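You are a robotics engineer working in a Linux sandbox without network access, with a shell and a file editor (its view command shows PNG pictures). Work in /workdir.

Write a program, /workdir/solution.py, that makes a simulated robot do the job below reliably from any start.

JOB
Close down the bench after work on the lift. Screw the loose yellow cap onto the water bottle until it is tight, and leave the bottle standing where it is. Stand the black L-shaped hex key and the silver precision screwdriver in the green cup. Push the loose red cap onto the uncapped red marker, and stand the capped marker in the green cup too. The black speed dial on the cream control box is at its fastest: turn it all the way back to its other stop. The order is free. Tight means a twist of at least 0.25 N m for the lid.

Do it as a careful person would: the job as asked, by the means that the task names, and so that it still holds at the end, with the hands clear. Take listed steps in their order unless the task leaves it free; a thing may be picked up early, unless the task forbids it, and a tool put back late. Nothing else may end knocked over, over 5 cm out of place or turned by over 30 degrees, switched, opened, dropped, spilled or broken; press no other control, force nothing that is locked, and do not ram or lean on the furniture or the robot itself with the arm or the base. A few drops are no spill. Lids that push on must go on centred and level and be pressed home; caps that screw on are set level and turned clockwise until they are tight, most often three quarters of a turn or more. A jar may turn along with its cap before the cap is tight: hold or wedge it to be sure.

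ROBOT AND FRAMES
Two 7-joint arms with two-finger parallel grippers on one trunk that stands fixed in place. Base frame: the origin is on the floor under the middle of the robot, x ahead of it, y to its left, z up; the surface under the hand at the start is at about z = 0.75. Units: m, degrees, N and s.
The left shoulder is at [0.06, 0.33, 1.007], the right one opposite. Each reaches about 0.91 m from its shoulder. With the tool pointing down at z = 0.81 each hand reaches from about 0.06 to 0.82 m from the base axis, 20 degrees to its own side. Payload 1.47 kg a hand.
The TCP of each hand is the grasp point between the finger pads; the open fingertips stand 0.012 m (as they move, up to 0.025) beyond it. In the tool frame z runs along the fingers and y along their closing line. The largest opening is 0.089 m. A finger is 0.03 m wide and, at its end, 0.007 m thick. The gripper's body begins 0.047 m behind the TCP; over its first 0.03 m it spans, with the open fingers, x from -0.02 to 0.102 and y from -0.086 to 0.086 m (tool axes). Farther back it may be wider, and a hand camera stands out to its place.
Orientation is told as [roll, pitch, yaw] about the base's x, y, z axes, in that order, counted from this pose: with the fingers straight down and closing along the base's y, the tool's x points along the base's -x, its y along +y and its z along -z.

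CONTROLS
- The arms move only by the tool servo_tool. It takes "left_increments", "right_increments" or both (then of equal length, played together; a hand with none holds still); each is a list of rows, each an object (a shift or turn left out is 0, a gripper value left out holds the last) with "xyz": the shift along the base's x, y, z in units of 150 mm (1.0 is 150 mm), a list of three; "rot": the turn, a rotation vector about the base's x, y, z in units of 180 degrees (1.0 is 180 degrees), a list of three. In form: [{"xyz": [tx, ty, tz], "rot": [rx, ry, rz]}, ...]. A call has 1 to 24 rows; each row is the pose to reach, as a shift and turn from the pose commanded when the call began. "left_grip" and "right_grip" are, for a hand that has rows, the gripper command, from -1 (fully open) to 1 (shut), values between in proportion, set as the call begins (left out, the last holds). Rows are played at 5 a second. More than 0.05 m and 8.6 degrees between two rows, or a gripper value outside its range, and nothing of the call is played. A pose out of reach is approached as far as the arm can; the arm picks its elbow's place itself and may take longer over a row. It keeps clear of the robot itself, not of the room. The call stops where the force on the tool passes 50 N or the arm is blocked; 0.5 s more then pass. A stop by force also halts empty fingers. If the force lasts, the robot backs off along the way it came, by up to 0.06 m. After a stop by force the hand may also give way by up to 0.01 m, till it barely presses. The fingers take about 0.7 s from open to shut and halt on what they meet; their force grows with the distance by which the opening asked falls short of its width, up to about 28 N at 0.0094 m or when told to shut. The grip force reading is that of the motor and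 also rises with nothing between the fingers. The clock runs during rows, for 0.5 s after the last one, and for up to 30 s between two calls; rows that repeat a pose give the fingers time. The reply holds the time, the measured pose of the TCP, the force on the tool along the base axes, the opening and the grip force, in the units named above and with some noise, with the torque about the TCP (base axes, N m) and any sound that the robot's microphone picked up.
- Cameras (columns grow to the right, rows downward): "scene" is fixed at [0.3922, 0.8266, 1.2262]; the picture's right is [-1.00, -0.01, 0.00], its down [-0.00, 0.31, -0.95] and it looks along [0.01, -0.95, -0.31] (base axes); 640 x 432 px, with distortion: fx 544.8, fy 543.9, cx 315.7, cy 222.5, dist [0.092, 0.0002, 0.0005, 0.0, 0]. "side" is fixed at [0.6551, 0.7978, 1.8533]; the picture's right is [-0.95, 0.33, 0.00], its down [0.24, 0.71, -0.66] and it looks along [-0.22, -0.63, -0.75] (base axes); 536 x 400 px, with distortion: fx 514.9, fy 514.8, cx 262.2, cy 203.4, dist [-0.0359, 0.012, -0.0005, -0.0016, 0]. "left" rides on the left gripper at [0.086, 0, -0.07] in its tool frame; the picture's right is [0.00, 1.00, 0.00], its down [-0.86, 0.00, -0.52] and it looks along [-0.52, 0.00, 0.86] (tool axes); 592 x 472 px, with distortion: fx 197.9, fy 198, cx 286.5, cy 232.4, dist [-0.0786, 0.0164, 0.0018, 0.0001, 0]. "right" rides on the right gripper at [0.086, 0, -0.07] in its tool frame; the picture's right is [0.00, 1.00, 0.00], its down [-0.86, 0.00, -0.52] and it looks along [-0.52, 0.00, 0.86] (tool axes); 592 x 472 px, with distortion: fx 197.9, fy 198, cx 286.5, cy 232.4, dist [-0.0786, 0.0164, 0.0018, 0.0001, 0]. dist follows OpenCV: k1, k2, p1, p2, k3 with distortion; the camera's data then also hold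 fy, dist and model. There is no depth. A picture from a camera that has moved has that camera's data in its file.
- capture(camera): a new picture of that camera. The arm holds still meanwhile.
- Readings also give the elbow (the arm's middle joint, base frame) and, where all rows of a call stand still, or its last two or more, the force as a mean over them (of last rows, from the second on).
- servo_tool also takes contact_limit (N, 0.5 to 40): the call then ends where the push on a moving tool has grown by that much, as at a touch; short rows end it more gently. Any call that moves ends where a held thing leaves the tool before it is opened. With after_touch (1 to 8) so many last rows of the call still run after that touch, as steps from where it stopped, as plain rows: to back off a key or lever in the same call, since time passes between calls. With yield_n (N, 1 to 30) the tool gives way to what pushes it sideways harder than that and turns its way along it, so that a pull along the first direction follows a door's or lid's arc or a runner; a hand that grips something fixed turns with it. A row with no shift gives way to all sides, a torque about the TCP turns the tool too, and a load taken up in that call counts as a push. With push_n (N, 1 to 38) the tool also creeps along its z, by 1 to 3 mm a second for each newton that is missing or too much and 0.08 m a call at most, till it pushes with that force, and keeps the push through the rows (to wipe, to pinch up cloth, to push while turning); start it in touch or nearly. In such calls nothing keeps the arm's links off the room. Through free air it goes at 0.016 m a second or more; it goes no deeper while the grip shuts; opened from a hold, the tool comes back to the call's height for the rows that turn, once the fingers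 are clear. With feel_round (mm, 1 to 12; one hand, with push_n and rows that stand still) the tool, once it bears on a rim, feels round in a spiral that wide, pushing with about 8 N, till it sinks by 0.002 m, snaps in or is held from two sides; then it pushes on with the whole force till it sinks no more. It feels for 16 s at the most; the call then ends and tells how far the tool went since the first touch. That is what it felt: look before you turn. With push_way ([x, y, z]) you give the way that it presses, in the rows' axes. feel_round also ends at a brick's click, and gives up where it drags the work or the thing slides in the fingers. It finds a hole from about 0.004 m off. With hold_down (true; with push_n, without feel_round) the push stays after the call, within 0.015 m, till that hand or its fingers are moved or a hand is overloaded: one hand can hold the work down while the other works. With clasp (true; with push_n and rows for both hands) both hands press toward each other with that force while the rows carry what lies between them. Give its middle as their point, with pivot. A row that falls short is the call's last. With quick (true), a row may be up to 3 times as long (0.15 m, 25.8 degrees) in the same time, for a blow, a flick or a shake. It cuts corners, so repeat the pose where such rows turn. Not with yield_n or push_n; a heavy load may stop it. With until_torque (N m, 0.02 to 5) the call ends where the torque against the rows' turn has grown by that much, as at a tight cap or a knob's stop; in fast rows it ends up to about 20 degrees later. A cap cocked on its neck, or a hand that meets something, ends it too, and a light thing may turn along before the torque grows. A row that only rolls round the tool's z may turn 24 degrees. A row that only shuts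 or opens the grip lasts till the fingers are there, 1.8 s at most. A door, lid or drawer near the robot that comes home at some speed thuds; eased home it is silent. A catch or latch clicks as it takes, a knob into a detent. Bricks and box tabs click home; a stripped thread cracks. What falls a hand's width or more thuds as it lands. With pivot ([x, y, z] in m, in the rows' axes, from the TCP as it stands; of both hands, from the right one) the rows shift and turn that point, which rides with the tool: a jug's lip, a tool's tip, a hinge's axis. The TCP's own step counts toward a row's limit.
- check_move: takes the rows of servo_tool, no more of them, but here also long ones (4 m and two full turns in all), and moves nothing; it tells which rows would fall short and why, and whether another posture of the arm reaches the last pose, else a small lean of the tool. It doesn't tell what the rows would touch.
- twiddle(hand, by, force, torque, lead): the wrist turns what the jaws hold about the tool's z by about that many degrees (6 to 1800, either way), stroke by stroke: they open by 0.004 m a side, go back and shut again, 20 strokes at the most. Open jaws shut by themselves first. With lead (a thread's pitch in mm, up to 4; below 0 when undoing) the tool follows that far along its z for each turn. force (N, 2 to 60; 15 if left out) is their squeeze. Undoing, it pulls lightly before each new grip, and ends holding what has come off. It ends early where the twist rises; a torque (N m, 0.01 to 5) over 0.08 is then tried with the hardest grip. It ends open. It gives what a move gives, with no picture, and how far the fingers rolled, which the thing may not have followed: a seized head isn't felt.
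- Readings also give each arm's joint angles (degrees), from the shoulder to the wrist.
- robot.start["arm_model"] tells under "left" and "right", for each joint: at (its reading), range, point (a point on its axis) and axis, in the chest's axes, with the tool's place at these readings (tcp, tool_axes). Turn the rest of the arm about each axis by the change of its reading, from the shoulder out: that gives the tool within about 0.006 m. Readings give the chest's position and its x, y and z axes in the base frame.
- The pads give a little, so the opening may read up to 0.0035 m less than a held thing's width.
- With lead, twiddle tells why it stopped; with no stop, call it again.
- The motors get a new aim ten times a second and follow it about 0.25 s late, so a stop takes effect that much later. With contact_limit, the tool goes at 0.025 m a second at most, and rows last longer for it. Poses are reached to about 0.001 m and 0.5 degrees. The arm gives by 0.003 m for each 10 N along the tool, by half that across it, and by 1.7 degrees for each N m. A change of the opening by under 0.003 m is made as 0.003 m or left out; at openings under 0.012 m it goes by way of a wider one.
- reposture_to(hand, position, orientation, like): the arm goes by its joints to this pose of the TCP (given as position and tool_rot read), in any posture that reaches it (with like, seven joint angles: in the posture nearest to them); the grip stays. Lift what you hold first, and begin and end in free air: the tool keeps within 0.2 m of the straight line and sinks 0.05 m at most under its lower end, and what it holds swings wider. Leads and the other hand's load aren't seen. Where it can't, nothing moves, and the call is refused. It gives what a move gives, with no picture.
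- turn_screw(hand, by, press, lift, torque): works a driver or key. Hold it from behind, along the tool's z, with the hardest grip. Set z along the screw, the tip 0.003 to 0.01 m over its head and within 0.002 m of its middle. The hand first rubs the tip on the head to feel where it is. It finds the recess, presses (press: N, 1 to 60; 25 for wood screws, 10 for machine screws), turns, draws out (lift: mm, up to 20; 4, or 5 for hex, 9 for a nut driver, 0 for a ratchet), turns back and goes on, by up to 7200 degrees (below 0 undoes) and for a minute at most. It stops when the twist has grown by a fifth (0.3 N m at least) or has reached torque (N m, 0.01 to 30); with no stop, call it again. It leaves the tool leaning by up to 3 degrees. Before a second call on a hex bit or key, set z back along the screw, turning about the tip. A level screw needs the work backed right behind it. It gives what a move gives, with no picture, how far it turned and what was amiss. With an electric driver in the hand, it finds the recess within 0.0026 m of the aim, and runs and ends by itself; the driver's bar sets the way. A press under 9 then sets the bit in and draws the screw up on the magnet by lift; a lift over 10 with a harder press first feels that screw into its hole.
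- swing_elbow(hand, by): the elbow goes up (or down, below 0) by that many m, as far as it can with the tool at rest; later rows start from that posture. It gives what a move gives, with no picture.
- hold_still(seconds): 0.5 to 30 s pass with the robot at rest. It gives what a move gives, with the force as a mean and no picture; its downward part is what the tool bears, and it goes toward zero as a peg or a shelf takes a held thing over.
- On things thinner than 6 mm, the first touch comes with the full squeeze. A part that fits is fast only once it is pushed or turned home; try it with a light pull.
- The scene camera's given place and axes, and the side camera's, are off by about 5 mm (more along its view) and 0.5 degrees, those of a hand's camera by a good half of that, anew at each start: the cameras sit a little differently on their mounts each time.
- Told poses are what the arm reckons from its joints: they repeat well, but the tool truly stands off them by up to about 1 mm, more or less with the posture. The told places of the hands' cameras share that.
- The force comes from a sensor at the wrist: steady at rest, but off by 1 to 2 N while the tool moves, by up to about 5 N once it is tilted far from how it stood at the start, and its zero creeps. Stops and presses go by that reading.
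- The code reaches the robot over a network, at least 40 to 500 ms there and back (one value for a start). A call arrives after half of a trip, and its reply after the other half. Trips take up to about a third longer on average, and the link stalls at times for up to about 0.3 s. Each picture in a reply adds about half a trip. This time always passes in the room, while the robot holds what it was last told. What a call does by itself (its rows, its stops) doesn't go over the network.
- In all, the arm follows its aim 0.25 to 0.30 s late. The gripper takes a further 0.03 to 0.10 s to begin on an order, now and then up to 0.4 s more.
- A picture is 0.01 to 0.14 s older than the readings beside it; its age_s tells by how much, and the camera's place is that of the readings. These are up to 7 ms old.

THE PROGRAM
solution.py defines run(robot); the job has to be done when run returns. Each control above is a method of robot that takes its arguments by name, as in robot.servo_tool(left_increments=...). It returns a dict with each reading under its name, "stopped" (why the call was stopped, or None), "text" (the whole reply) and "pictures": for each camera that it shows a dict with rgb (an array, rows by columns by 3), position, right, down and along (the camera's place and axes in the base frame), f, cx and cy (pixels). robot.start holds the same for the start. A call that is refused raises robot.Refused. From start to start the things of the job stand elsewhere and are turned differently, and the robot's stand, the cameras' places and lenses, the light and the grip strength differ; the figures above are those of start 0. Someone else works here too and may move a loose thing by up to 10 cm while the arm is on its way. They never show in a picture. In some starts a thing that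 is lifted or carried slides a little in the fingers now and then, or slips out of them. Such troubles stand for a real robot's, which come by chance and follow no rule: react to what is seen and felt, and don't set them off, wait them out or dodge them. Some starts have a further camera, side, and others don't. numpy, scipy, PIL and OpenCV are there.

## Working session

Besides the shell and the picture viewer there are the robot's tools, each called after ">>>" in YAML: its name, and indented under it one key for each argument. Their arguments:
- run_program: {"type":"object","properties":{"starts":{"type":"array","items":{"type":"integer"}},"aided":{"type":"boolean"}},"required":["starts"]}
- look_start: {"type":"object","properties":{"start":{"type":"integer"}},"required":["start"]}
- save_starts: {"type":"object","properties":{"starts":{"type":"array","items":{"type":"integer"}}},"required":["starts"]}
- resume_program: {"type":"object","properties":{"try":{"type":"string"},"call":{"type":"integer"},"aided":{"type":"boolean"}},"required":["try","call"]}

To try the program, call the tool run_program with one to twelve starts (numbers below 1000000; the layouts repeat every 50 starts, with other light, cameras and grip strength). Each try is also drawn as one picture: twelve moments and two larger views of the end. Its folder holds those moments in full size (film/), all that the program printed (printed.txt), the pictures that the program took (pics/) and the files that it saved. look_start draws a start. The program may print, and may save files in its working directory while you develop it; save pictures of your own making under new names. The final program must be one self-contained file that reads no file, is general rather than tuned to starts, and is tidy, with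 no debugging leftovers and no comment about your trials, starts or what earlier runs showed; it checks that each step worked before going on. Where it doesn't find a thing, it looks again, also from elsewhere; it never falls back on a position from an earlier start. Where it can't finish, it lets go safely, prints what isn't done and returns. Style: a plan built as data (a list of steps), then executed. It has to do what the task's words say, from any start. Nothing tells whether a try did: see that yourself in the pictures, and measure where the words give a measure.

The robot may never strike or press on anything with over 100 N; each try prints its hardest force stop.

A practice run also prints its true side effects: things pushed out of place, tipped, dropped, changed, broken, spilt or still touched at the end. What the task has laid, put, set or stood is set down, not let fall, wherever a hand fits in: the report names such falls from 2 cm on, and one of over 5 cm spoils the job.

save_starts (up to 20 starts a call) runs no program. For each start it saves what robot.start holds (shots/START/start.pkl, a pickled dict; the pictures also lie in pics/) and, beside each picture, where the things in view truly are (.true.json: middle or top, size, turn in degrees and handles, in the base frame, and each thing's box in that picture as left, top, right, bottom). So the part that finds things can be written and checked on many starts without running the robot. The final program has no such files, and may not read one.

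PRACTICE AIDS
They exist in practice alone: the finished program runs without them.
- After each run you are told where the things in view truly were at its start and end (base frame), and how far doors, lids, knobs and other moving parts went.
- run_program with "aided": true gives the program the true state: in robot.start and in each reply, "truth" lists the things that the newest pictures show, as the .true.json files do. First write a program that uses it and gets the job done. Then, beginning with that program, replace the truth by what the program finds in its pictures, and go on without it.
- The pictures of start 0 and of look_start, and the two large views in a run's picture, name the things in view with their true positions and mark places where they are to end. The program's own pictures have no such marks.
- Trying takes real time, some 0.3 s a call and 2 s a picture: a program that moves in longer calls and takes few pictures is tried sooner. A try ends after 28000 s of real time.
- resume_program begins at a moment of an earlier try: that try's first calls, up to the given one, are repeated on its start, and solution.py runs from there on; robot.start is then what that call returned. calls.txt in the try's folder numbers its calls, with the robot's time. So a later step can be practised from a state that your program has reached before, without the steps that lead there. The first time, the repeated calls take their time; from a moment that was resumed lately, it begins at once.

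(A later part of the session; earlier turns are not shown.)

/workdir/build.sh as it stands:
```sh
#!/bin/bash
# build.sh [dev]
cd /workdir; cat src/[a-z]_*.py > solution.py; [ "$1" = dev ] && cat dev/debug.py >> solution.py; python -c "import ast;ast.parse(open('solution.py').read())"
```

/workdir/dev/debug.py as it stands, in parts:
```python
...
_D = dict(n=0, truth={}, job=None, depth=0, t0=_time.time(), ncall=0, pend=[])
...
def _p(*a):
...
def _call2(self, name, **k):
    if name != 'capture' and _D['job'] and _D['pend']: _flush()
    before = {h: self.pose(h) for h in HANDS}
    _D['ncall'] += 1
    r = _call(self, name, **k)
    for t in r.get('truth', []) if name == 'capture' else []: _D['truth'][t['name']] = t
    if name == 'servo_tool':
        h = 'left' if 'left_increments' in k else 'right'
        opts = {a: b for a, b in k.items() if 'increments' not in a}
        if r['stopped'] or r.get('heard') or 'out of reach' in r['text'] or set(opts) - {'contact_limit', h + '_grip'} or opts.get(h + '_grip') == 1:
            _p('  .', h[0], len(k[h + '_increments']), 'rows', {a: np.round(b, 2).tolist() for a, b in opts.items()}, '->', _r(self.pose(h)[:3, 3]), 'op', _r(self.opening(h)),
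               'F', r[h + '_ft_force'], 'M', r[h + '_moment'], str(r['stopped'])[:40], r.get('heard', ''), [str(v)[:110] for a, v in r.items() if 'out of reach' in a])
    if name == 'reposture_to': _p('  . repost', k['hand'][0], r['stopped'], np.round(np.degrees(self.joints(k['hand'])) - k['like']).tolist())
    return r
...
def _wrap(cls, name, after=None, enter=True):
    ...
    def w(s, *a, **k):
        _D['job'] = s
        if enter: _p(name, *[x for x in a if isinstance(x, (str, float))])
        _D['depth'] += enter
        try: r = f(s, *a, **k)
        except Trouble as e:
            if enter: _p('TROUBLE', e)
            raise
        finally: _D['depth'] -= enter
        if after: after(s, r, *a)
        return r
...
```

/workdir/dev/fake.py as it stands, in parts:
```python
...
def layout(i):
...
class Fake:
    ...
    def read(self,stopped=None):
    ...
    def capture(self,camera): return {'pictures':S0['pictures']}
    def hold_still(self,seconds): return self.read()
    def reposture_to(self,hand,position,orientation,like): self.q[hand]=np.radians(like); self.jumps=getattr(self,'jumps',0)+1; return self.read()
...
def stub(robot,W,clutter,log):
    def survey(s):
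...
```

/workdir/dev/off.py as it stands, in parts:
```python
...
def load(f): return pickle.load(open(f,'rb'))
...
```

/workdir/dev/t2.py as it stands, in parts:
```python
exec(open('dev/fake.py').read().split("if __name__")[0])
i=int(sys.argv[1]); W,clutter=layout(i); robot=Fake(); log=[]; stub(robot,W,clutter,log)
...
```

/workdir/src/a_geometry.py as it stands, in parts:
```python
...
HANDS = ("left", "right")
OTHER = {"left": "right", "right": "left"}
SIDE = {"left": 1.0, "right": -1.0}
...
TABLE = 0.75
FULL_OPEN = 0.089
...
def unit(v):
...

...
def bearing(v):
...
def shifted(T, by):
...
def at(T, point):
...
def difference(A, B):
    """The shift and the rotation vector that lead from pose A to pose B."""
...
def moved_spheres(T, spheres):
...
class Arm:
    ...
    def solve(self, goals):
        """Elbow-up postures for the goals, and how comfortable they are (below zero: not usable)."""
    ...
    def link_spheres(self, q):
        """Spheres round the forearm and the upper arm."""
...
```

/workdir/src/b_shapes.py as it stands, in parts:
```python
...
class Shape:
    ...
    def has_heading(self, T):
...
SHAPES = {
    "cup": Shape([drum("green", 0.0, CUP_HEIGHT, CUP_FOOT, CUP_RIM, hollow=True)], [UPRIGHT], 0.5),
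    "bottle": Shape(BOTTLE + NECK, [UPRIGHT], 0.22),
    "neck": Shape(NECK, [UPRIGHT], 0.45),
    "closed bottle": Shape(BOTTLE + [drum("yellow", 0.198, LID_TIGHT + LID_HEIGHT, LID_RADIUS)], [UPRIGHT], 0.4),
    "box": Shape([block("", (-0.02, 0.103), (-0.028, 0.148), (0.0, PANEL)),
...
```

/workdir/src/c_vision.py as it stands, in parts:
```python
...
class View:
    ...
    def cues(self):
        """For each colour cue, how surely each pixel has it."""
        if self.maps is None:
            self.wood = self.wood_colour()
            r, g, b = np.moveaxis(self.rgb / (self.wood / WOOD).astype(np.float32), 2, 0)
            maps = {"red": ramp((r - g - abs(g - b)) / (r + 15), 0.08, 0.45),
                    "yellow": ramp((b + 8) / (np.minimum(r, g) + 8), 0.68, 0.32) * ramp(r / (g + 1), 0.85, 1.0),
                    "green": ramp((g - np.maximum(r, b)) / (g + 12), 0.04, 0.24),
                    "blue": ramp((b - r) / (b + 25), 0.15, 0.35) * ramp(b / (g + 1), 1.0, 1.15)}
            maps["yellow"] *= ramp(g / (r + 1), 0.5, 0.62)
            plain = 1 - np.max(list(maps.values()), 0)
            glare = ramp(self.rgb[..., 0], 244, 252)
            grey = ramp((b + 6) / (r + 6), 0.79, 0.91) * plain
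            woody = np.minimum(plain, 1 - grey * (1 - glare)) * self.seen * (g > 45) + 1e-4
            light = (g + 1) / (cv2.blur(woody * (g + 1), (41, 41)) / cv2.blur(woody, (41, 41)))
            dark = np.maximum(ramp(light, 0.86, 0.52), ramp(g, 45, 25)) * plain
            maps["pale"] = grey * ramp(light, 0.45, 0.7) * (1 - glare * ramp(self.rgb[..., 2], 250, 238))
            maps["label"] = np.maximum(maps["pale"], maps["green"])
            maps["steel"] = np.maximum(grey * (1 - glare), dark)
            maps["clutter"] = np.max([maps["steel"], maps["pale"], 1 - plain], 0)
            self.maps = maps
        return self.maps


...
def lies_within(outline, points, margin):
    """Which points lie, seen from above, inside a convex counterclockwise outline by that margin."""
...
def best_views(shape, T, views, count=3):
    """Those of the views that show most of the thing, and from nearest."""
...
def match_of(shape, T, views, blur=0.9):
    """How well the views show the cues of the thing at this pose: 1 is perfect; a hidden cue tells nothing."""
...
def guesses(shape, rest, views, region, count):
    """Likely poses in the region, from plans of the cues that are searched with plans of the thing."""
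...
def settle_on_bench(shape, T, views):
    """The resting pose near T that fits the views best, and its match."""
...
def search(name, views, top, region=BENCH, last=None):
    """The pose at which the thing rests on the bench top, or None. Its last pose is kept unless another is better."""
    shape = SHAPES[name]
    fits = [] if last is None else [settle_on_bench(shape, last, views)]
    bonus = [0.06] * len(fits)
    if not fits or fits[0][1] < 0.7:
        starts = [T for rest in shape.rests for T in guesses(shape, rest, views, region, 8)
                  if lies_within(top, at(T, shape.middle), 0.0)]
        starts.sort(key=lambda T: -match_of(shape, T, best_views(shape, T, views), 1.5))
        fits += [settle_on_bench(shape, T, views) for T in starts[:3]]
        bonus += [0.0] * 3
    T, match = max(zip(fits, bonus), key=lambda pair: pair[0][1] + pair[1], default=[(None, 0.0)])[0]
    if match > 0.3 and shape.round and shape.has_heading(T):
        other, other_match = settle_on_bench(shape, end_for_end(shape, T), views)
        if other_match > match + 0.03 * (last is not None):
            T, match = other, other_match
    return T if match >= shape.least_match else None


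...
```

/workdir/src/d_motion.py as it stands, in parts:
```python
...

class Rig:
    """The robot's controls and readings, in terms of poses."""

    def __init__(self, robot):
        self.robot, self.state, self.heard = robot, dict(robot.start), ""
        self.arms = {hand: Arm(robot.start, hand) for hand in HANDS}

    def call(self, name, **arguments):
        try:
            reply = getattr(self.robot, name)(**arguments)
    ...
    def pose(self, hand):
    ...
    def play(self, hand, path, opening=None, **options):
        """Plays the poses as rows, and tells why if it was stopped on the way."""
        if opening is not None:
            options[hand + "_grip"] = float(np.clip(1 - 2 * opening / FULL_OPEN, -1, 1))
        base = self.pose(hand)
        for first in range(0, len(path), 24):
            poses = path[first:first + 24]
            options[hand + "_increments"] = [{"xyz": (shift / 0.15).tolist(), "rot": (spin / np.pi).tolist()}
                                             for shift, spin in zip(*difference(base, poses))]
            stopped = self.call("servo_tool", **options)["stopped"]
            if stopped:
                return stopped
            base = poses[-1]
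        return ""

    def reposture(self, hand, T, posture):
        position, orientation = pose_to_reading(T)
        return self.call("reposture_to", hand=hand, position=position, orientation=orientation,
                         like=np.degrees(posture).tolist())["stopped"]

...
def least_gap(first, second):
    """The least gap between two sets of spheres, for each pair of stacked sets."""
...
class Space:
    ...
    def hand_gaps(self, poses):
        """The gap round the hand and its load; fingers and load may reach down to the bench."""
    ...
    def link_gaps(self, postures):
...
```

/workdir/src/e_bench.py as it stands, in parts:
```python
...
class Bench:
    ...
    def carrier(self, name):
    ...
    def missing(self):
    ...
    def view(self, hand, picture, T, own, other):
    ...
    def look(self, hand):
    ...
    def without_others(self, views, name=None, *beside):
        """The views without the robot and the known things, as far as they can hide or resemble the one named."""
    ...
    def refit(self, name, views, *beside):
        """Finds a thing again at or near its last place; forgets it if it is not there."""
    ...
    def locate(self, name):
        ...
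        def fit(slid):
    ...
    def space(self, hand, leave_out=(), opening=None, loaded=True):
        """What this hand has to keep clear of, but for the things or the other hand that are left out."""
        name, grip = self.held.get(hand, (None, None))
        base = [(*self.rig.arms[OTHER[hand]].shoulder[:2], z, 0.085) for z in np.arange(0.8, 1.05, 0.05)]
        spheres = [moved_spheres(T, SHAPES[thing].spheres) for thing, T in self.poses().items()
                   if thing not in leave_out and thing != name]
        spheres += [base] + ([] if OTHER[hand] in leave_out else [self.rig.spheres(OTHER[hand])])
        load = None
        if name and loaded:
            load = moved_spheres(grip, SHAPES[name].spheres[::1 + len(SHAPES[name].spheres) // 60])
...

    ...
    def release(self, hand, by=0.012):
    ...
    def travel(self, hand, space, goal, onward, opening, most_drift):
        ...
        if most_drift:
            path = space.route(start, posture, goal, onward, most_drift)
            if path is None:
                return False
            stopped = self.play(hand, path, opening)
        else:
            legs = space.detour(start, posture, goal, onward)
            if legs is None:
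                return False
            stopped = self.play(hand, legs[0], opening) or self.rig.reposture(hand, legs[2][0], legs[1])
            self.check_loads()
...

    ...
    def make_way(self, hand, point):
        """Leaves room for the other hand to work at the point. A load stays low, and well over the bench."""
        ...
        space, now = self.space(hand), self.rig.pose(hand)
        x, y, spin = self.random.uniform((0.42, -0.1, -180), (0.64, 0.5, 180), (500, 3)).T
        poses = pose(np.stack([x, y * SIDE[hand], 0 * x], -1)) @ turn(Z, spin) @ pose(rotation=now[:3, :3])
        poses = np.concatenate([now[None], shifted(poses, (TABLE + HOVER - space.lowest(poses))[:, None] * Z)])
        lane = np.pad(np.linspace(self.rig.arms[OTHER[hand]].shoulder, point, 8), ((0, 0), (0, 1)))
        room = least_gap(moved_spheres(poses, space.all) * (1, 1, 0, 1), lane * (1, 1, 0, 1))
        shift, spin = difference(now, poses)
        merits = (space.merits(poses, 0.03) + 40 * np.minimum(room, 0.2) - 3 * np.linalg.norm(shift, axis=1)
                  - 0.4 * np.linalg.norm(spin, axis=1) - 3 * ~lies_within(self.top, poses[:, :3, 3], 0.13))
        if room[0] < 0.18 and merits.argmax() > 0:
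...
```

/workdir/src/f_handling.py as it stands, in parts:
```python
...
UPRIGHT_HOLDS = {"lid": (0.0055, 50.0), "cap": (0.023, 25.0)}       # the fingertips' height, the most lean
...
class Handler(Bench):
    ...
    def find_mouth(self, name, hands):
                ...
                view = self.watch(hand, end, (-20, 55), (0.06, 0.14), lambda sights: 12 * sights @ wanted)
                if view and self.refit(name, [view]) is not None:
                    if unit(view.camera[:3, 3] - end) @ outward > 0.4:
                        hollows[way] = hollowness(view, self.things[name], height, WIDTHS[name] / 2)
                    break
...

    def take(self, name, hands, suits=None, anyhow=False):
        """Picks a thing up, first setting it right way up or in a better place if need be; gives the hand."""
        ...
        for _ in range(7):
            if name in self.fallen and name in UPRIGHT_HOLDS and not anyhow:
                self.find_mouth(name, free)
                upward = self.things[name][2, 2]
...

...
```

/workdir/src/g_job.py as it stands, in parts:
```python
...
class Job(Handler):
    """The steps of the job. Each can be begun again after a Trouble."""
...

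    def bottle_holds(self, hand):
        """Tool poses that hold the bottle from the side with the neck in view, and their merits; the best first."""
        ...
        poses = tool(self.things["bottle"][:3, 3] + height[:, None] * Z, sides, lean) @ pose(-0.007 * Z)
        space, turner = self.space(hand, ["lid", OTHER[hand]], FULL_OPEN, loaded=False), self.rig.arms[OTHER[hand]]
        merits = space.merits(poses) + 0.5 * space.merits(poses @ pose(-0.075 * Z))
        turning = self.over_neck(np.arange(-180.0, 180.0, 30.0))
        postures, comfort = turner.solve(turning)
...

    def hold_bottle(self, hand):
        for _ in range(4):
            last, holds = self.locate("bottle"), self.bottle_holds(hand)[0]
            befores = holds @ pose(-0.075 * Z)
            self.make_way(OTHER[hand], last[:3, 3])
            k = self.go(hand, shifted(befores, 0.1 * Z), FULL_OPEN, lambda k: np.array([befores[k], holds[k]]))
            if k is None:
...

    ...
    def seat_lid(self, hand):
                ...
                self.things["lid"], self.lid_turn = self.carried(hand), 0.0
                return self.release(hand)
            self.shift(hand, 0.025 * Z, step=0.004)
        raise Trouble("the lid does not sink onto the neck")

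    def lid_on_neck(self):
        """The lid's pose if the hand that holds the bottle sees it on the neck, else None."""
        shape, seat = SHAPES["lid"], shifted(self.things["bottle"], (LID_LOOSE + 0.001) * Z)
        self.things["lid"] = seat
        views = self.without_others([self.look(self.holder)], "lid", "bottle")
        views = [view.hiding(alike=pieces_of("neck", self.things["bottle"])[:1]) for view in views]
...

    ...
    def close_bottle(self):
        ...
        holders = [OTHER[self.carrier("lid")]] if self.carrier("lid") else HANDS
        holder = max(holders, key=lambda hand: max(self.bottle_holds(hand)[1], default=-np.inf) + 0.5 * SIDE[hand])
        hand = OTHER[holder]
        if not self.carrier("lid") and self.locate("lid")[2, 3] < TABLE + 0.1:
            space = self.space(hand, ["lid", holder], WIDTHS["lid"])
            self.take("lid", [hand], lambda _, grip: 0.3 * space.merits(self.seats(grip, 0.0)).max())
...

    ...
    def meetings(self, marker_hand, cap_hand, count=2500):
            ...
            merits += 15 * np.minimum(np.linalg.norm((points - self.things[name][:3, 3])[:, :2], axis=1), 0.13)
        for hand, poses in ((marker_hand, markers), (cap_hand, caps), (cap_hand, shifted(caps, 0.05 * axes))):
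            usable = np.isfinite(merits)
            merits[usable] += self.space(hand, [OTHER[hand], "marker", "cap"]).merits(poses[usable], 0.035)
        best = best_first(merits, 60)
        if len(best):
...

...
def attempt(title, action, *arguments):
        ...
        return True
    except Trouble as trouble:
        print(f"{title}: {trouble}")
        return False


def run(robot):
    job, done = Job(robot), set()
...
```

```bash
cd /workdir && python - <<'EOF'
import re
def sub(f,a,b,n=1):
    s=open('src/'+f).read(); assert s.count(a)>=1,(f,a); assert n!=1 or s.count(a)==1,(f,a,s.count(a)); open('src/'+f,'w').write(s.replace(a,b))
sub('c_vision.py','(np.minimum(r, g) + 8), 0.68, 0.32)','(np.minimum(r, g) + 8), 0.72, 0.48)')
sub('c_vision.py','''    """The pose at which the thing rests on the bench top, or None. Its last pose is kept unless another is better."""
    shape = SHAPES[name]
    fits = [] if last is None else [settle_on_bench(shape, last, views)]
    bonus = [0.06] * len(fits)
    if not fits or fits[0][1] < 0.7:
        starts = [T for rest in shape.rests for T in guesses(shape, rest, views, region, 8)
                  if lies_within(top, at(T, shape.middle), 0.0)]
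        starts.sort(key=lambda T: -match_of(shape, T, best_views(shape, T, views), 1.5))
        fits += [settle_on_bench(shape, T, views) for T in starts[:3]]
        bonus += [0.0] * 3
    T, match = max(zip(fits, bonus), key=lambda pair: pair[0][1] + pair[1], default=[(None, 0.0)])[0]
''','''    """The pose at which the thing rests on the bench top, or None. Its last pose and an upright one are favoured."""
    shape = SHAPES[name]
    fits = [] if last is None else [(*settle_on_bench(shape, last, views), 0.06)]
    for rest in shape.rests if not fits or fits[0][1] < 0.7 else []:
        starts = [T for T in guesses(shape, rest, views, region, 8) if lies_within(top, at(T, shape.middle), 0.0)]
        starts.sort(key=lambda T: -match_of(shape, T, best_views(shape, T, views), 1.5))
        fits += [(*settle_on_bench(shape, T, views), 0.0) for T in starts[:4 - len(shape.rests)]]
    T, match, _ = max(fits, key=lambda fit: fit[1] + fit[2] - 0.1 * shape.has_heading(fit[0]), default=(None, 0.0, 0.0))
''')
sub('d_motion.py','''class Rig:
''','''def rows_from(base, poses):
    return [{"xyz": (shift / 0.15).tolist(), "rot": (spin / np.pi).tolist()}
            for shift, spin in zip(*difference(base, poses))]


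class Rig:
''')
sub('d_motion.py','''            options[hand + "_increments"] = [{"xyz": (shift / 0.15).tolist(), "rot": (spin / np.pi).tolist()}
                                             for shift, spin in zip(*difference(base, poses))]
''','''            options[hand + "_increments"] = rows_from(base, poses)
''')
sub('d_motion.py','''    def reposture(self''','''    def gets_through(self, hand, path):
        """Whether the robot itself finds that the arm can follow the path."""
        poses = path[np.linspace(len(path) - 1, 0, min(len(path), 24)).astype(int)[::-1]]
        return hand + " hand would fall short" not in self.call(
            "check_move", **{hand + "_increments": rows_from(self.pose(hand), poses)})

    def reposture(self''')
sub('e_bench.py','''        base = [(*self.rig.arms[OTHER[hand]].shoulder[:2], z, 0.085) for z in np.arange(0.8, 1.05, 0.05)]
''','''        base = np.r_[self.rig.arms[OTHER[hand]].shoulder, 0.0] + [(0, 0, 0, 0.155), (0, 0, -0.17, 0.1)]
''')
sub('e_bench.py','''            if path is None:
                return False
''','''            if path is None or not self.rig.gets_through(hand, np.concatenate([path, onward])):
                return False
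''')
sub('e_bench.py','''            if legs is None:
                return False
''','''            if legs is None or not self.rig.gets_through(hand, legs[0]):
                return False
''')
sub('f_handling.py','''                if view and self.refit(name, [view]) is not None:
                    if unit(view.camera[:3, 3] - end) @ outward > 0.4:
''','''                if view:
                    if self.refit(name, [view]) is not None and unit(view.camera[:3, 3] - end) @ outward > 0.4:
''')
sub('f_handling.py','''            if name in self.fallen and name in UPRIGHT_HOLDS and not anyhow:
''','''            upset = name in self.fallen or SHAPES[name].has_heading(self.locate(name))
            if upset and name in UPRIGHT_HOLDS and not anyhow:
''')
sub('g_job.py','''                return self.release(hand)
            self.shift(hand, 0.025 * Z, step=0.004)
''','''                return self.leave_lid(hand)
            self.shift(hand, 0.025 * Z, step=0.004)
''')
sub('g_job.py','''    def lid_on_neck(self):
        """The lid's pose if the hand that holds the bottle sees it on the neck, else None."""
''','''    def leave_lid(self, hand):
        self.release(hand)
        self.shift(hand, 0.025 * Z)

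    def lid_on_neck(self):
        """The lid's pose if the hands see it on the neck, else None."""
''')
sub('g_job.py','''self.without_others([self.look(self.holder)], "lid", "bottle")''','''self.without_others([self.look(hand) for hand in HANDS], "lid", "bottle")''')
sub('g_job.py','''            self.release(hand)
            self.shift(hand, 0.03 * Z)
''','''            self.leave_lid(hand)
''')
sub('g_job.py','''        if not self.carrier("lid") and self.locate("lid")[2, 3] < TABLE + 0.1:
''','''        if "lid" in self.missing():
            self.survey()
        if "lid" in self.things and self.things["lid"][2, 3] < TABLE + 0.1:
''')
sub('g_job.py','''    except Trouble as trouble:
        print(f"{title}: {trouble}")
        return False
''','''    except Trouble as trouble:
        print(f"{title}: {trouble}")
    except (ArithmeticError, LookupError, TypeError, ValueError, cv2.error) as error:
        print(f"{title}: could not be worked out ({error!r})")
    return False
''')
s=open('dev/fake.py').read()
s=s.replace("    def hold_still(","    def check_move(self,**k): return {}\n    def hold_still(")
open('dev/fake.py','w').write(s)
s=open('dev/debug.py').read()
s=s.replace("    if name == 'reposture_to':","    if name == 'check_move' and any('fall short' in a for a in r): _p('  . check', r['text'][:130])\n    if name == 'reposture_to':")
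s=s.replace("            if enter: _p('TROUBLE', e)\n            raise\n","            if enter and not hasattr(e, 'told'): e.told = _p('TROUBLE', e)\n            raise\n        except Exception as e:\n            if not hasattr(e, 'told'): e.told = _p('CRASH', _tb.format_exc()[-1200:])\n            raise\n")
s=s.replace("    _D['ncall'] += 1\n","    _D['ncall'] += 1\n")
open('dev/debug.py','w').write(s)
EOF
(python dev/fake.py "[6,9,18,2]" > dev/f1.txt 2>&1 &) ; python dev/fake.py "[24,26,13,5]"; sleep 20; cat dev/f1.txt; cat dev/t2.py
```

```text
24 27s 115c 1098r 0j lid:r0/40 hold:l-143 + dial:l22,3 dial:r35,0 key:r36/35 cup:r40/8 scre:r48/32 cup:r34/11 mark:r10/38 cap:l0/28 cup:l5/14
26 35s 119c 1149r 1j lid:r0/40 hold:l-130 + dial:l22,3 dial:r30,3 key:r37/23 cup:r39/8 scre:r36/36 cup:r47/10 mark:r44/12 cap:l0/28 cup:l5/12
13 23s 129c 1233r 1j lid:r0/38 hold:l-140 + dial:l19,7 dial:r26,0 key:l1/35 RELAY key:l47/22 cup:l30/8 scre:r18/14 cup:r64/6 mark:r6/21 cap:l0/30 cup:l4/14
5 29s 122c 1210r 0j lid:r0/40 hold:l22 + dial:l22,3 dial:r27,7 key:r44/14 cup:r33/9 scre:r38/35 cup:r45/5 mark:r9/23 cap:l0/40 cup:l4/14
6 103s 127c 1203r 2j lid:r0/40 RELAY dial:l21,8 dial:r25,0 key:l0/35 RELAY key:r46/31 cup:r34/9 scre:r36/36 cup:r45/12 mark:r5/31 cap:l0/40 cup:l5/14 lid:r0/40 hold:l-96 RELAY
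     screw the lid onto the bottle: found no way to hold the bottle
     screw the lid onto the bottle: found no way to bring the lid to the bottle
     let go: found no place to set down the lid
     NOT done: screw the lid onto the bottle
exec(open('dev/fake.py').read().split("if __name__")[0])
i=int(sys.argv[1]); W,clutter=layout(i); robot=Fake(); log=[]; stub(robot,W,clutter,log)
go=Bench.go; cnt=[0]
def go2(s,h,goals,*a,**k):
    q=np.degrees(s.rig.joints(h)).round(); r=go(s,h,goals,*a,**k)
    print([f.name for f in traceback.extract_stack()[-4:-1] if f.name!='w'][-1],h,r,len(goals),q.astype(int).tolist(),'->',np.degrees(s.rig.joints(h)).round().astype(int).tolist() if r is not None else np.degrees(s.rig.arms[h].solve(goals)[0][:2]).round().tolist() if len(goals) else '')
    if r is None:
        cnt[0]+=1
        if cnt[0]>int(sys.argv[2]): sys.exit()
    return r
Bench.go=go2
run(robot)
```

```bash
cd /workdir && cat dev/f1.txt | tail -n +6; python - <<'EOF'
import json,glob
for i in range(30):
    th={}
    for f in glob.glob(f'shots/{i}/pics/*.true.json'):
        for t in json.load(open(f))['things']: th[t['name']]=t
    c=th['marker cap']['centre']; off=(round(c[0]-.37,2),round(c[1]-.261,2))
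    print(i,off,'bottle',th['water bottle']['centre'][:2],'cup',th['plastic cup']['centre'][:2])
EOF
python dev/t2.py 6 2
```

```text
0 (0.0, 0.0) bottle [0.534, -0.026] cup [0.439, -0.018]
1 (0.05, -0.1) bottle [0.403, -0.146] cup [0.567, -0.152]
2 (0.0, 0.0) bottle [0.382, -0.077] cup [0.567, 0.241]
3 (0.0, -0.05) bottle [0.456, 0.172] cup [0.57, 0.1]
4 (0.05, -0.05) bottle [0.49, -0.06] cup [0.616, 0.076]
5 (0.0, -0.05) bottle [0.484, -0.03] cup [0.57, 0.1]
6 (0.0, -0.1) bottle [0.568, -0.303] cup [0.474, -0.107]
7 (-0.05, 0.0) bottle [0.464, -0.097] cup [0.501, 0.282]
8 (-0.05, -0.1) bottle [0.32, -0.209] cup [0.453, -0.09]
9 (-0.05, -0.1) bottle [0.514, -0.297] cup [0.428, 0.185]
10 (0.0, 0.0) bottle [0.538, 0.01] cup [0.481, 0.185]
11 (0.0, -0.1) bottle [0.422, 0.104] cup [0.534, 0.126]
12 (0.0, -0.05) bottle [0.458, -0.058] cup [0.489, 0.143]
13 (0.0, -0.1) bottle [0.42, -0.11] cup [0.538, 0.139]
14 (-0.05, 0.0) bottle [0.335, -0.145] cup [0.37, 0.025]
15 (-0.05, -0.1) bottle [0.381, -0.116] cup [0.519, 0.232]
16 (0.05, -0.05) bottle [0.541, -0.088] cup [0.554, 0.29]
17 (0.05, -0.05) bottle [0.555, -0.052] cup [0.6, 0.13]
18 (0.0, -0.1) bottle [0.559, -0.268] cup [0.489, 0.126]
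19 (0.05, -0.05) bottle [0.526, -0.097] cup [0.615, 0.194]
20 (0.0, -0.05) bottle [0.337, -0.097] cup [0.54, 0.16]
21 (0.0, -0.05) bottle [0.409, -0.022] cup [0.57, 0.1]
22 (0.0, -0.05) bottle [0.557, 0.175] cup [0.393, -0.06]
23 (0.05, -0.05) bottle [0.534, -0.057] cup [0.539, 0.222]
24 (0.0, -0.05) bottle [0.352, -0.143] cup [0.524, 0.25]
25 (0.05, 0.0) bottle [0.465, 0.033] cup [0.596, 0.185]
26 (0.0, -0.05) bottle [0.412, -0.042] cup [0.429, 0.119]
27 (-0.05, -0.05) bottle [0.327, -0.205] cup [0.41, 0.146]
28 (0.05, -0.1) bottle [0.613, 0.044] cup [0.609, 0.231]
29 (0.0, -0.05) bottle [0.37, -0.096] cup [0.525, -0.08]
lookout_stances left 0 1 [51, -29, -16, 113, -8, 95, -144] -> [-5, -23, 8, 126, 3, 77, 82]
lookout_stances right 0 1 [54, -20, -16, 114, -6, 85, -140] -> [3, -23, 1, 126, 0, 77, 84]
lookout_stances left 0 1 [-5, -23, 8, 126, 3, 77, 82] -> [6, 8, 14, 94, -2, 78, 31]
lookout_stances right 0 1 [3, -23, 1, 126, 0, 77, 84] -> [14, 8, 5, 94, -1, 78, 30]
park left 0 3 [6, 8, 14, 94, -2, 78, 31] -> [-21, -34, -12, 128, -7, 85, 39]
hover_over right 0 5 [14, 8, 5, 94, -1, 78, 30] -> [2, 33, 13, 92, -8, 56, -67]
make_way right 0 4 [2, 33, 13, 92, -8, 56, -67] -> [33, 50, 9, 62, -7, 68, -8]
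hold_bottle left None 8 [-21, -34, -12, 128, -7, 85, 39] -> [[81.0, 47.0, -16.0, 81.0, -99.0, 61.0, 132.0], [81.0, 46.0, -16.0, 81.0, -96.0, 60.0, 130.0]]
screw the lid onto the bottle: found no way to hold the bottle
hold_bottle left None 8 [-21, -34, -12, 128, -7, 85, 39] -> [[81.0, 48.0, -16.0, 81.0, -98.0, 62.0, 132.0], [21.0, 50.0, 16.0, 78.0, 96.0, 63.0, -130.0]]
screw the lid onto the bottle: found no way to hold the bottle
hold_bottle left None 8 [-21, -34, -12, 128, -7, 85, 39] -> [[81.0, 47.0, -16.0, 81.0, -97.0, 60.0, 131.0], [21.0, 48.0, 16.0, 78.0, 94.0, 62.0, -129.0]]
```

```bash
cd /workdir && cat dev/f1.txt | tail -n +6; cat > dev/t3.py <<'EOF'
exec(open('dev/fake.py').read().split("if __name__")[0])
np.set_printoptions(precision=3,suppress=True,linewidth=160)
i=int(sys.argv[1]); W,clutter=layout(i); robot=Fake(); log=[]; stub(robot,W,clutter,log)
job=Job(robot); job.survey()
job.take('lid',['right']); b=W['bottle'][:3,3]
holds,m=job.bottle_holds('left'); job.make_way('right',b)
print('right at',job.rig.pose('right')[:3,3])
sp=job.space('left',opening=FULL_OPEN)
for H,mm in zip(holds,m):
    bef=H@pose(-0.075*Z); hov=shifted(bef,0.1*Z)
    q,c=sp.arm.solve(np.array([hov,bef,H]))
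    print('dir %4.0f merit %.2f'%(bearing(H[:3,2]),mm),'hand',sp.hand_gaps(np.array([hov,bef,H])),'links',sp.link_gaps(q),'comf',c)
print(job.bottle_holds('right')[1])
EOF
python dev/t3.py 6; python dev/t3.py 9;  python dev/t3.py 18
```

```text
9 53s 147c 1327r 3j lid:r0/27 hold:l-97 RELAY dial:l18,0 dial:r14,0 key:l3/21 RELAY key:l47/31 cup:l32/10 scre:r47/17 cup:r36/10 mark:r5/37 cap:l1/28 cup:l3/14 hold:l-97 hold:l-112 hold:l-112 hold:l-97
     screw the lid onto the bottle: found no way to hold the bottle
     screw the lid onto the bottle: found no way to bring the lid to the bottle
     let go: found no place to set down the lid
     screw the lid onto the bottle: the lid is not on the neck
     NOT done: screw the lid onto the bottle
right at [0.636 0.016 0.85 ]
dir  -98 merit 6.41 hand [-0.047 -0.047 -0.002] links [-0.024 -0.03   0.007] comf [0.766 0.623 0.465]
dir  -98 merit 6.40 hand [-0.047 -0.045  0.002] links [-0.018 -0.032  0.004] comf [0.717 0.587 0.441]
dir  -97 merit 6.40 hand [-0.043 -0.045  0.001] links [-0.019 -0.028  0.008] comf [0.732 0.592 0.474]
dir   -9 merit 6.39 hand [0.005 0.031 0.012] links [-0.018  0.032  0.04 ] comf [0.66  0.513 0.544]
dir   -8 merit 6.39 hand [0.002 0.028 0.012] links [-0.021  0.03   0.04 ] comf [0.684 0.535 0.535]
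dir -100 merit 6.38 hand [-0.044 -0.047  0.003] links [-0.024 -0.037  0.   ] comf [0.735 0.633 0.407]
dir -100 merit 6.38 hand [-0.042 -0.045  0.002] links [-0.024 -0.038  0.   ] comf [0.732 0.642 0.407]
dir  -99 merit 6.38 hand [-0.041 -0.046  0.001] links [-0.02  -0.035  0.003] comf [0.754 0.63  0.427]
[]
right at [ 0.63  -0.018  0.85 ]
dir -113 merit 6.41 hand [-0.045 -0.044 -0.042] links [-0.032 -0.046 -0.026] comf [0.619 0.523 0.396]
dir  -98 merit 6.41 hand [-0.017 -0.038 -0.005] links [ 0.017 -0.025  0.019] comf [0.647 0.484 0.53 ]
dir -113 merit 6.40 hand [-0.046 -0.042 -0.042] links [-0.034 -0.047 -0.027] comf [0.596 0.5   0.377]
dir  -98 merit 6.40 hand [-0.032 -0.018 -0.004] links [ 0.026 -0.035  0.013] comf [0.599 0.447 0.494]
dir  -97 merit 6.40 hand [-0.021 -0.03  -0.002] links [ 0.022 -0.026  0.019] comf [0.616 0.455 0.501]
dir -113 merit 6.39 hand [-0.046 -0.045 -0.049] links [-0.031 -0.047 -0.022] comf [0.603 0.53  0.403]
dir -114 merit 6.38 hand [-0.043 -0.044 -0.045] links [-0.037 -0.043 -0.025] comf [0.564 0.483 0.362]
dir -100 merit 6.38 hand [-0.031 -0.024 -0.012] links [ 0.019 -0.039  0.011] comf [0.64  0.488 0.535]
[]
right at [0.626 0.055 0.85 ]
dir  -98 merit 6.41 hand [-0.042 -0.042 -0.028] links [-0.025 -0.039  0.004] comf [0.714 0.564 0.614]
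dir  -98 merit 6.40 hand [-0.045 -0.04  -0.026] links [-0.022 -0.045  0.001] comf [0.667 0.528 0.579]
dir  -97 merit 6.40 hand [-0.042 -0.042 -0.027] links [-0.018 -0.041  0.006] comf [0.683 0.535 0.586]
dir   -9 merit 6.39 hand [0.001 0.038 0.012] links [-0.02  0.04  0.04] comf [0.586 0.426 0.474]
dir   -8 merit 6.39 hand [-0.004  0.034  0.012] links [-0.023  0.038  0.04 ] comf [0.608 0.446 0.494]
dir -100 merit 6.38 hand [-0.04  -0.04  -0.029] links [-0.028 -0.042 -0.003] comf [0.709 0.571 0.621]
dir -100 merit 6.38 hand [-0.038 -0.039 -0.029] links [-0.027 -0.043 -0.003] comf [0.718 0.578 0.629]
dir  -99 merit 6.38 hand [-0.039 -0.038 -0.029] links [-0.024 -0.041  0.   ] comf [0.71  0.568 0.619]
[]
```

```bash
cd /workdir && cat > dev/ed.py <<'EOF'
def sub(f,a,b,n=1):
    s=open('/workdir/src/'+f).read(); assert s.count(a)>=1,(f,a); assert n!=1 or s.count(a)==1,(f,a,s.count(a)); open('/workdir/src/'+f,'w').write(s.replace(a,b))
def between_marks(f,a,b,new):
    s=open('/workdir/src/'+f).read(); i=s.index(a); j=s.index(b,i); open('/workdir/src/'+f,'w').write(s[:i]+new+s[j:])
EOF
python - <<'EOF'
exec(open('dev/ed.py').read())
sub('e_bench.py','''        x, y, spin = self.random.uniform((0.42, -0.1, -180), (0.64, 0.5, 180), (500, 3)).T
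''','''        x, y, spin = self.random.uniform((0.36, -0.1, -180), (0.68, 0.52, 180), (700, 3)).T
''')
sub('e_bench.py','''        room = least_gap(moved_spheres(poses, space.all) * (1, 1, 0, 1), lane * (1, 1, 0, 1))
''','''        arm = np.concatenate([moved_spheres(poses, space.all), space.arm.link_spheres(space.arm.solve(poses)[0])], 1)
        room = least_gap(arm * (1, 1, 0, 1), lane * (1, 1, 0, 1))
''')
sub('e_bench.py','''- 3 * ~lies_within(self.top, poses[:, :3, 3], 0.13))''','''- 3 * ~lies_within(self.top, poses[:, :3, 3], 0.1))''')
sub('g_job.py','''    def bottle_holds(self, hand):''','''    def bottle_holds(self, hand, *leave_out):''')
sub('g_job.py','''        space, turner = self.space(hand, ["lid", OTHER[hand]], FULL_OPEN, loaded=False), self.rig.arms[OTHER[hand]]
        merits = space.merits(poses) + 0.5 * space.merits(poses @ pose(-0.075 * Z))
''','''        space, turner = self.space(hand, leave_out, FULL_OPEN, loaded=False), self.rig.arms[OTHER[hand]]
        merits = space.merits(poses) + 0.5 * space.merits(poses @ pose(-0.075 * Z)) + 0.4 * self.random.random(700)
''')
sub('g_job.py','''            last, holds = self.locate("bottle"), self.bottle_holds(hand)[0]
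            befores = holds @ pose(-0.075 * Z)
            self.make_way(OTHER[hand], last[:3, 3])
''','''            last = self.locate("bottle")
            self.make_way(OTHER[hand], last[:3, 3])
            holds = self.bottle_holds(hand)[0]
            befores = holds @ pose(-0.075 * Z)
''')
sub('g_job.py','''        holder = max(holders, key=lambda hand: max(self.bottle_holds(hand)[1], default=-np.inf) + 0.5 * SIDE[hand])
''','''        merits = {hand: self.bottle_holds(hand, "lid", OTHER[hand])[1].max(initial=-np.inf) for hand in holders}
        holder = max(holders, key=lambda hand: merits[hand] + 0.7 * SIDE[hand])
''')
EOF
pkill -f fake.py; (timeout 280 python dev/fake.py "[6,18,8,27]" > dev/f1.txt 2>&1 &) ; timeout 280 python dev/fake.py "[9,14,22,28]"; sleep 10; cat dev/f1.txt
```

```text
9 107s 122c 1136r 0j lid:r0/35 hold:l-100 + dial:l18,0 dial:r18,0 key:l4/21 RELAY key:l46/28 cup:l27/10 scre:r49/17 cup:r36/13 mark:r4/37 cap:l3/20 RELAY RELAY RELAY RELAY RELAY RELAY RELAY RELAY RELAY RELAY
        SHORT right [  15.   67.   19.   22.  -14.  123. -138.] ['cap_marker', 'keep_capped_marker', 'line', 'play', 'play']
     stand the marker in the cup: found no place to set down the capped marker
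     let go: found no place to set down the capped marker
     NOT done: stand the marker in the cup
14 21s 119c 1221r 1j lid:r0/40 hold:l-137 + dial:l18,0 dial:r30,0 key:r40/14 cup:r36/9 scre:l34/11 cup:l48/8 mark:r42/8 cap:l11/40 cup:l17/10
22 20s 116c 1162r 0j lid:l15/40 hold:r97 + dial:l19,3 dial:r34,0 key:r47/26 cup:r31/7 scre:r38/35 cup:r46/14 mark:r8/23 cap:l0/40 cup:l4/14
28 29s 131c 1285r 0j lid:r0/40 hold:l24 + dial:r30,8 key:l0/35 RELAY key:l48/31 cup:l27/9 scre:l38/35 cup:l48/10 mark:r7/17 cap:l0/40 cup:l5/14
6 25s 132c 1285r 0j lid:r0/38 hold:l-16 + dial:l20,9 dial:r25,0 key:l0/35 RELAY key:l46/32 cup:l28/9 scre:r39/35 cup:r42/10 mark:r5/32 cap:l0/40 cup:l4/14
18 20s 119c 1149r 0j lid:r0/15 hold:l-100 + dial:l20,9 dial:r25,0 key:l43/33 cup:l41/8 scre:r26/37 cup:r55/4 mark:r7/38 cap:l0/15 cup:l6/13
        SHORT right [-11.  69.  55.  29. -10. 115. -73.] ['cap_marker', 'keep_capped_marker', 'line', 'play', 'play']
8 24s 120c 1188r 2j lid:r0/40 hold:l-15 + dial:l18,0 dial:r18,0 key:l48/30 cup:l30/9 scre:r37/36 cup:r45/10 mark:r4/35 cap:l1/40 cup:l7/13
27 25s 119c 1130r 1j lid:r0/40 hold:l-127 + dial:l18,0 dial:r22,0 key:r47/31 cup:r31/8 scre:r39/35 cup:r45/11 mark:r8/16 cap:l10/30 cup:l4/16
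        SHORT left [ 62.  -1. -88. 102.  10.  83.  45.] ['stand_in_cup', 'take', 'hover_over', 'make_way', 'park', 'go', '<genexpr>', 'travel', 'play', 'play']
```

```bash
cd /workdir && python - <<'EOF'
exec(open('dev/ed.py').read())
sub('g_job.py','''        for hand, poses in ((marker_hand, markers), (cap_hand, caps), (cap_hand, shifted(caps, 0.05 * axes))):
''','''        for hand, poses in ((marker_hand, markers), (cap_hand, caps), (cap_hand, shifted(caps, 0.05 * axes)),
                            (marker_hand, markers @ pose(-0.06 * Z)), (cap_hand, caps @ pose(-0.06 * Z))):
''')
sub('g_job.py','''.merits(poses[usable], 0.035)
''','''.merits(poses[usable], 0.035) * 0.6
''')
EOF
(timeout 560 python dev/fake.py "list(range(0,30,2))" > dev/f1.txt 2>&1 &) ; timeout 560 python dev/fake.py "list(range(1,30,2))"; sleep 15; cat dev/f1.txt
```

```text
1 25s 131c 1241r 2j lid:r0/40 hold:l-127 + dial:l27,21 dial:r35,6 key:l0/35 RELAY key:l46/32 cup:l31/9 scre:l27/38 cup:l52/4 mark:r8/38 cap:l0/40 cup:l9/13
3 33s 114c 1047r 2j lid:r0/40 hold:l-94 + dial:l19,3 dial:r34,0 key:l45/32 cup:l26/10 scre:l41/34 cup:l43/10 mark:r9/26 cap:l0/14 cup:l4/14
5 30s 119c 1137r 1j lid:r0/40 hold:l21 + dial:l19,3 dial:r25,5 key:r42/15 cup:r33/9 scre:r35/36 cup:r45/4 mark:r9/24 cap:l0/40 cup:l5/14
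7 24s 116c 1119r 2j lid:r0/40 hold:l-127 + dial:l18,0 dial:r30,0 key:l38/17 cup:l37/8 scre:l24/16 cup:l56/4 mark:r10/38 cap:l12/35 cup:l18/7
9 30s 132c 1280r 0j lid:r0/35 hold:l-100 + dial:l18,0 dial:r18,0 key:l4/21 RELAY key:l46/28 cup:l27/10 scre:r49/17 cup:r36/13 mark:r4/37 cap:l3/20 cup:l4/14
11 26s 131c 1271r 2j lid:r0/40 hold:l37 + dial:l20,9 dial:r25,0 key:r0/35 RELAY key:r46/32 cup:r35/9 scre:r45/33 cup:r39/14 mark:r6/14 cap:l8/7 cup:l2/16
13 25s 132c 1255r 2j lid:r0/32 hold:l-138 + dial:l20,9 dial:r25,0 key:l0/35 RELAY key:l46/32 cup:l31/9 scre:r17/16 cup:r67/6 mark:r6/20 cap:l0/30 cup:l5/13
15 24s 124c 1257r 1j lid:r0/40 hold:l-133 + dial:l18,0 dial:r18,0 key:r47/31 cup:r29/10 scre:l20/31 cup:l63/6 mark:r4/27 cap:l1/40 cup:l5/10
17 30s 115c 1131r 0j lid:r0/40 hold:l24 + dial:l25,13 key:r36/14 cup:r39/8 scre:r42/34 cup:r40/10 mark:r10/38 cap:l0/40 cup:l6/14
19 53s 135c 1330r 1j lid:r0/40 hold:l21 + dial:l25,13 dial:l31,10 dial:l27,13 dial:l27,17 key:r1/35 RELAY key:r46/16 cup:r30/9 scre:l16/38 cup:l57/5 mark:r12/38 cap:l0/40 cup:l4/14 dial:l27,15
     turn the speed dial to slow: the dial did not get to its slow stop
21 34s 116c 1106r 2j lid:r0/40 hold:l26 + dial:l19,3 dial:r29,2 key:l44/32 cup:l38/9 scre:r40/24 cup:r42/9 mark:r42/6 cap:l0/40 cup:l6/14
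        SHORT left [ -2.  -0.  18. 144.   8.  -4.  -1.] ['stand_in_cup', 'take', 'hover_over', 'go', '<genexpr>', 'travel', 'play', 'play']
23 21s 134c 1270r 2j lid:r0/40 hold:l24 + dial:l25,13 key:r0/27 RELAY key:r46/20 cup:r32/8 scre:r31/37 cup:r52/6 mark:r9/38 cap:l0/14 cup:l5/14
25 23s 118c 1159r 1j lid:r0/40 hold:l37 + dial:l28,5 key:l47/18 cup:l26/10 scre:l40/35 cup:l43/11 mark:r42/5 cap:l0/40 cup:l5/14
27 24s 119c 1130r 1j lid:r0/40 hold:l-127 + dial:l18,0 dial:r22,0 key:r47/31 cup:r31/8 scre:r39/35 cup:r45/11 mark:r8/16 cap:l10/30 cup:l4/16
        SHORT left [ 62.  -1. -88. 102.  10.  83.  45.] ['stand_in_cup', 'take', 'hover_over', 'make_way', 'park', 'go', '<genexpr>', 'travel', 'play', 'play']
29 19s 120c 1147r 2j lid:r0/40 hold:l-127 + dial:l19,3 dial:r29,2 key:l37/16 cup:l40/8 scre:l26/14 cup:l58/8 mark:r9/38 cap:l0/40 cup:l5/14
0 29s 119c 1152r 1j lid:r0/40 hold:l-106 + dial:l20,0 key:r39/14 cup:r42/8 scre:l32/33 cup:l49/11 mark:r10/28 cap:l0/40 cup:l5/11
2 25s 114c 1094r 1j lid:r0/40 hold:l-133 + dial:l20,0 dial:r39,10 key:l45/32 cup:l32/8 scre:l37/36 cup:l46/10 mark:r11/38 cap:l0/40 cup:l4/13
4 29s 116c 1103r 2j lid:r0/40 hold:l21 + dial:l25,13 key:l45/24 cup:l31/9 scre:r39/35 cup:r45/12 mark:r10/15 cap:l0/40 cup:l4/13
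6 29s 132c 1285r 0j lid:r0/38 hold:l-16 + dial:l20,9 dial:r25,0 key:l0/35 RELAY key:l46/32 cup:l28/9 scre:r39/35 cup:r42/10 mark:r5/32 cap:l0/40 cup:l4/14
8 25s 120c 1188r 2j lid:r0/40 hold:l-15 + dial:l18,0 dial:r18,0 key:l48/30 cup:l30/9 scre:r37/36 cup:r45/10 mark:r4/35 cap:l1/40 cup:l7/13
10 24s 117c 1169r 0j lid:r0/32 hold:l35 + dial:l20,0 key:l47/31 cup:l30/7 scre:l28/38 cup:l55/7 mark:r9/21 cap:l0/38 cup:l5/14
12 18s 117c 1096r 2j lid:r0/40 hold:l-132 + dial:l19,3 dial:r25,5 key:l47/31 cup:l31/9 scre:l26/15 cup:l56/6 mark:r9/26 cap:l0/21 cup:l4/15
14 20s 119c 1221r 1j lid:r0/40 hold:l-137 + dial:l18,0 dial:r30,0 key:r40/14 cup:r36/9 scre:l34/11 cup:l48/8 mark:r42/8 cap:l11/40 cup:l17/10
16 19s 122c 1204r 0j lid:r0/40 hold:l24 + dial:l25,13 key:r37/15 cup:r37/8 scre:l38/35 cup:l47/12 mark:r10/38 cap:l0/40 cup:l7/14
18 18s 118c 1120r 1j lid:r0/15 hold:l-100 + dial:l20,9 dial:r25,0 key:l43/33 cup:l41/8 scre:r26/37 cup:r55/4 mark:r7/38 cap:l0/15 cup:l6/13
20 19s 117c 1102r 2j lid:r0/40 hold:l-144 + dial:l19,3 dial:r34,0 key:l47/31 cup:l31/9 scre:r38/35 cup:r44/9 mark:r10/38 cap:l0/40 cup:l4/14
22 19s 116c 1162r 0j lid:l15/40 hold:r97 + dial:l19,3 dial:r34,0 key:r47/26 cup:r31/7 scre:r38/35 cup:r46/14 mark:r8/23 cap:l0/40 cup:l4/14
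24 17s 117c 1117r 0j lid:r0/40 hold:l-127 + dial:l19,3 dial:r34,0 key:r36/35 cup:r40/7 scre:r46/33 cup:r33/9 mark:r9/38 cap:l0/28 cup:l6/14
26 29s 116c 1148r 0j lid:r0/40 hold:l-132 + dial:l19,3 dial:r29,2 key:r38/21 cup:r43/7 scre:r37/36 cup:r46/10 mark:r41/13 cap:l0/28 cup:l5/13
28 31s 131c 1285r 0j lid:r0/40 hold:l24 + dial:r30,8 key:l0/35 RELAY key:l48/31 cup:l27/9 scre:l38/35 cup:l48/10 mark:r7/17 cap:l0/40 cup:l5/14
```

```bash
cd /workdir && ./build.sh dev
```

```text
(no output)
```

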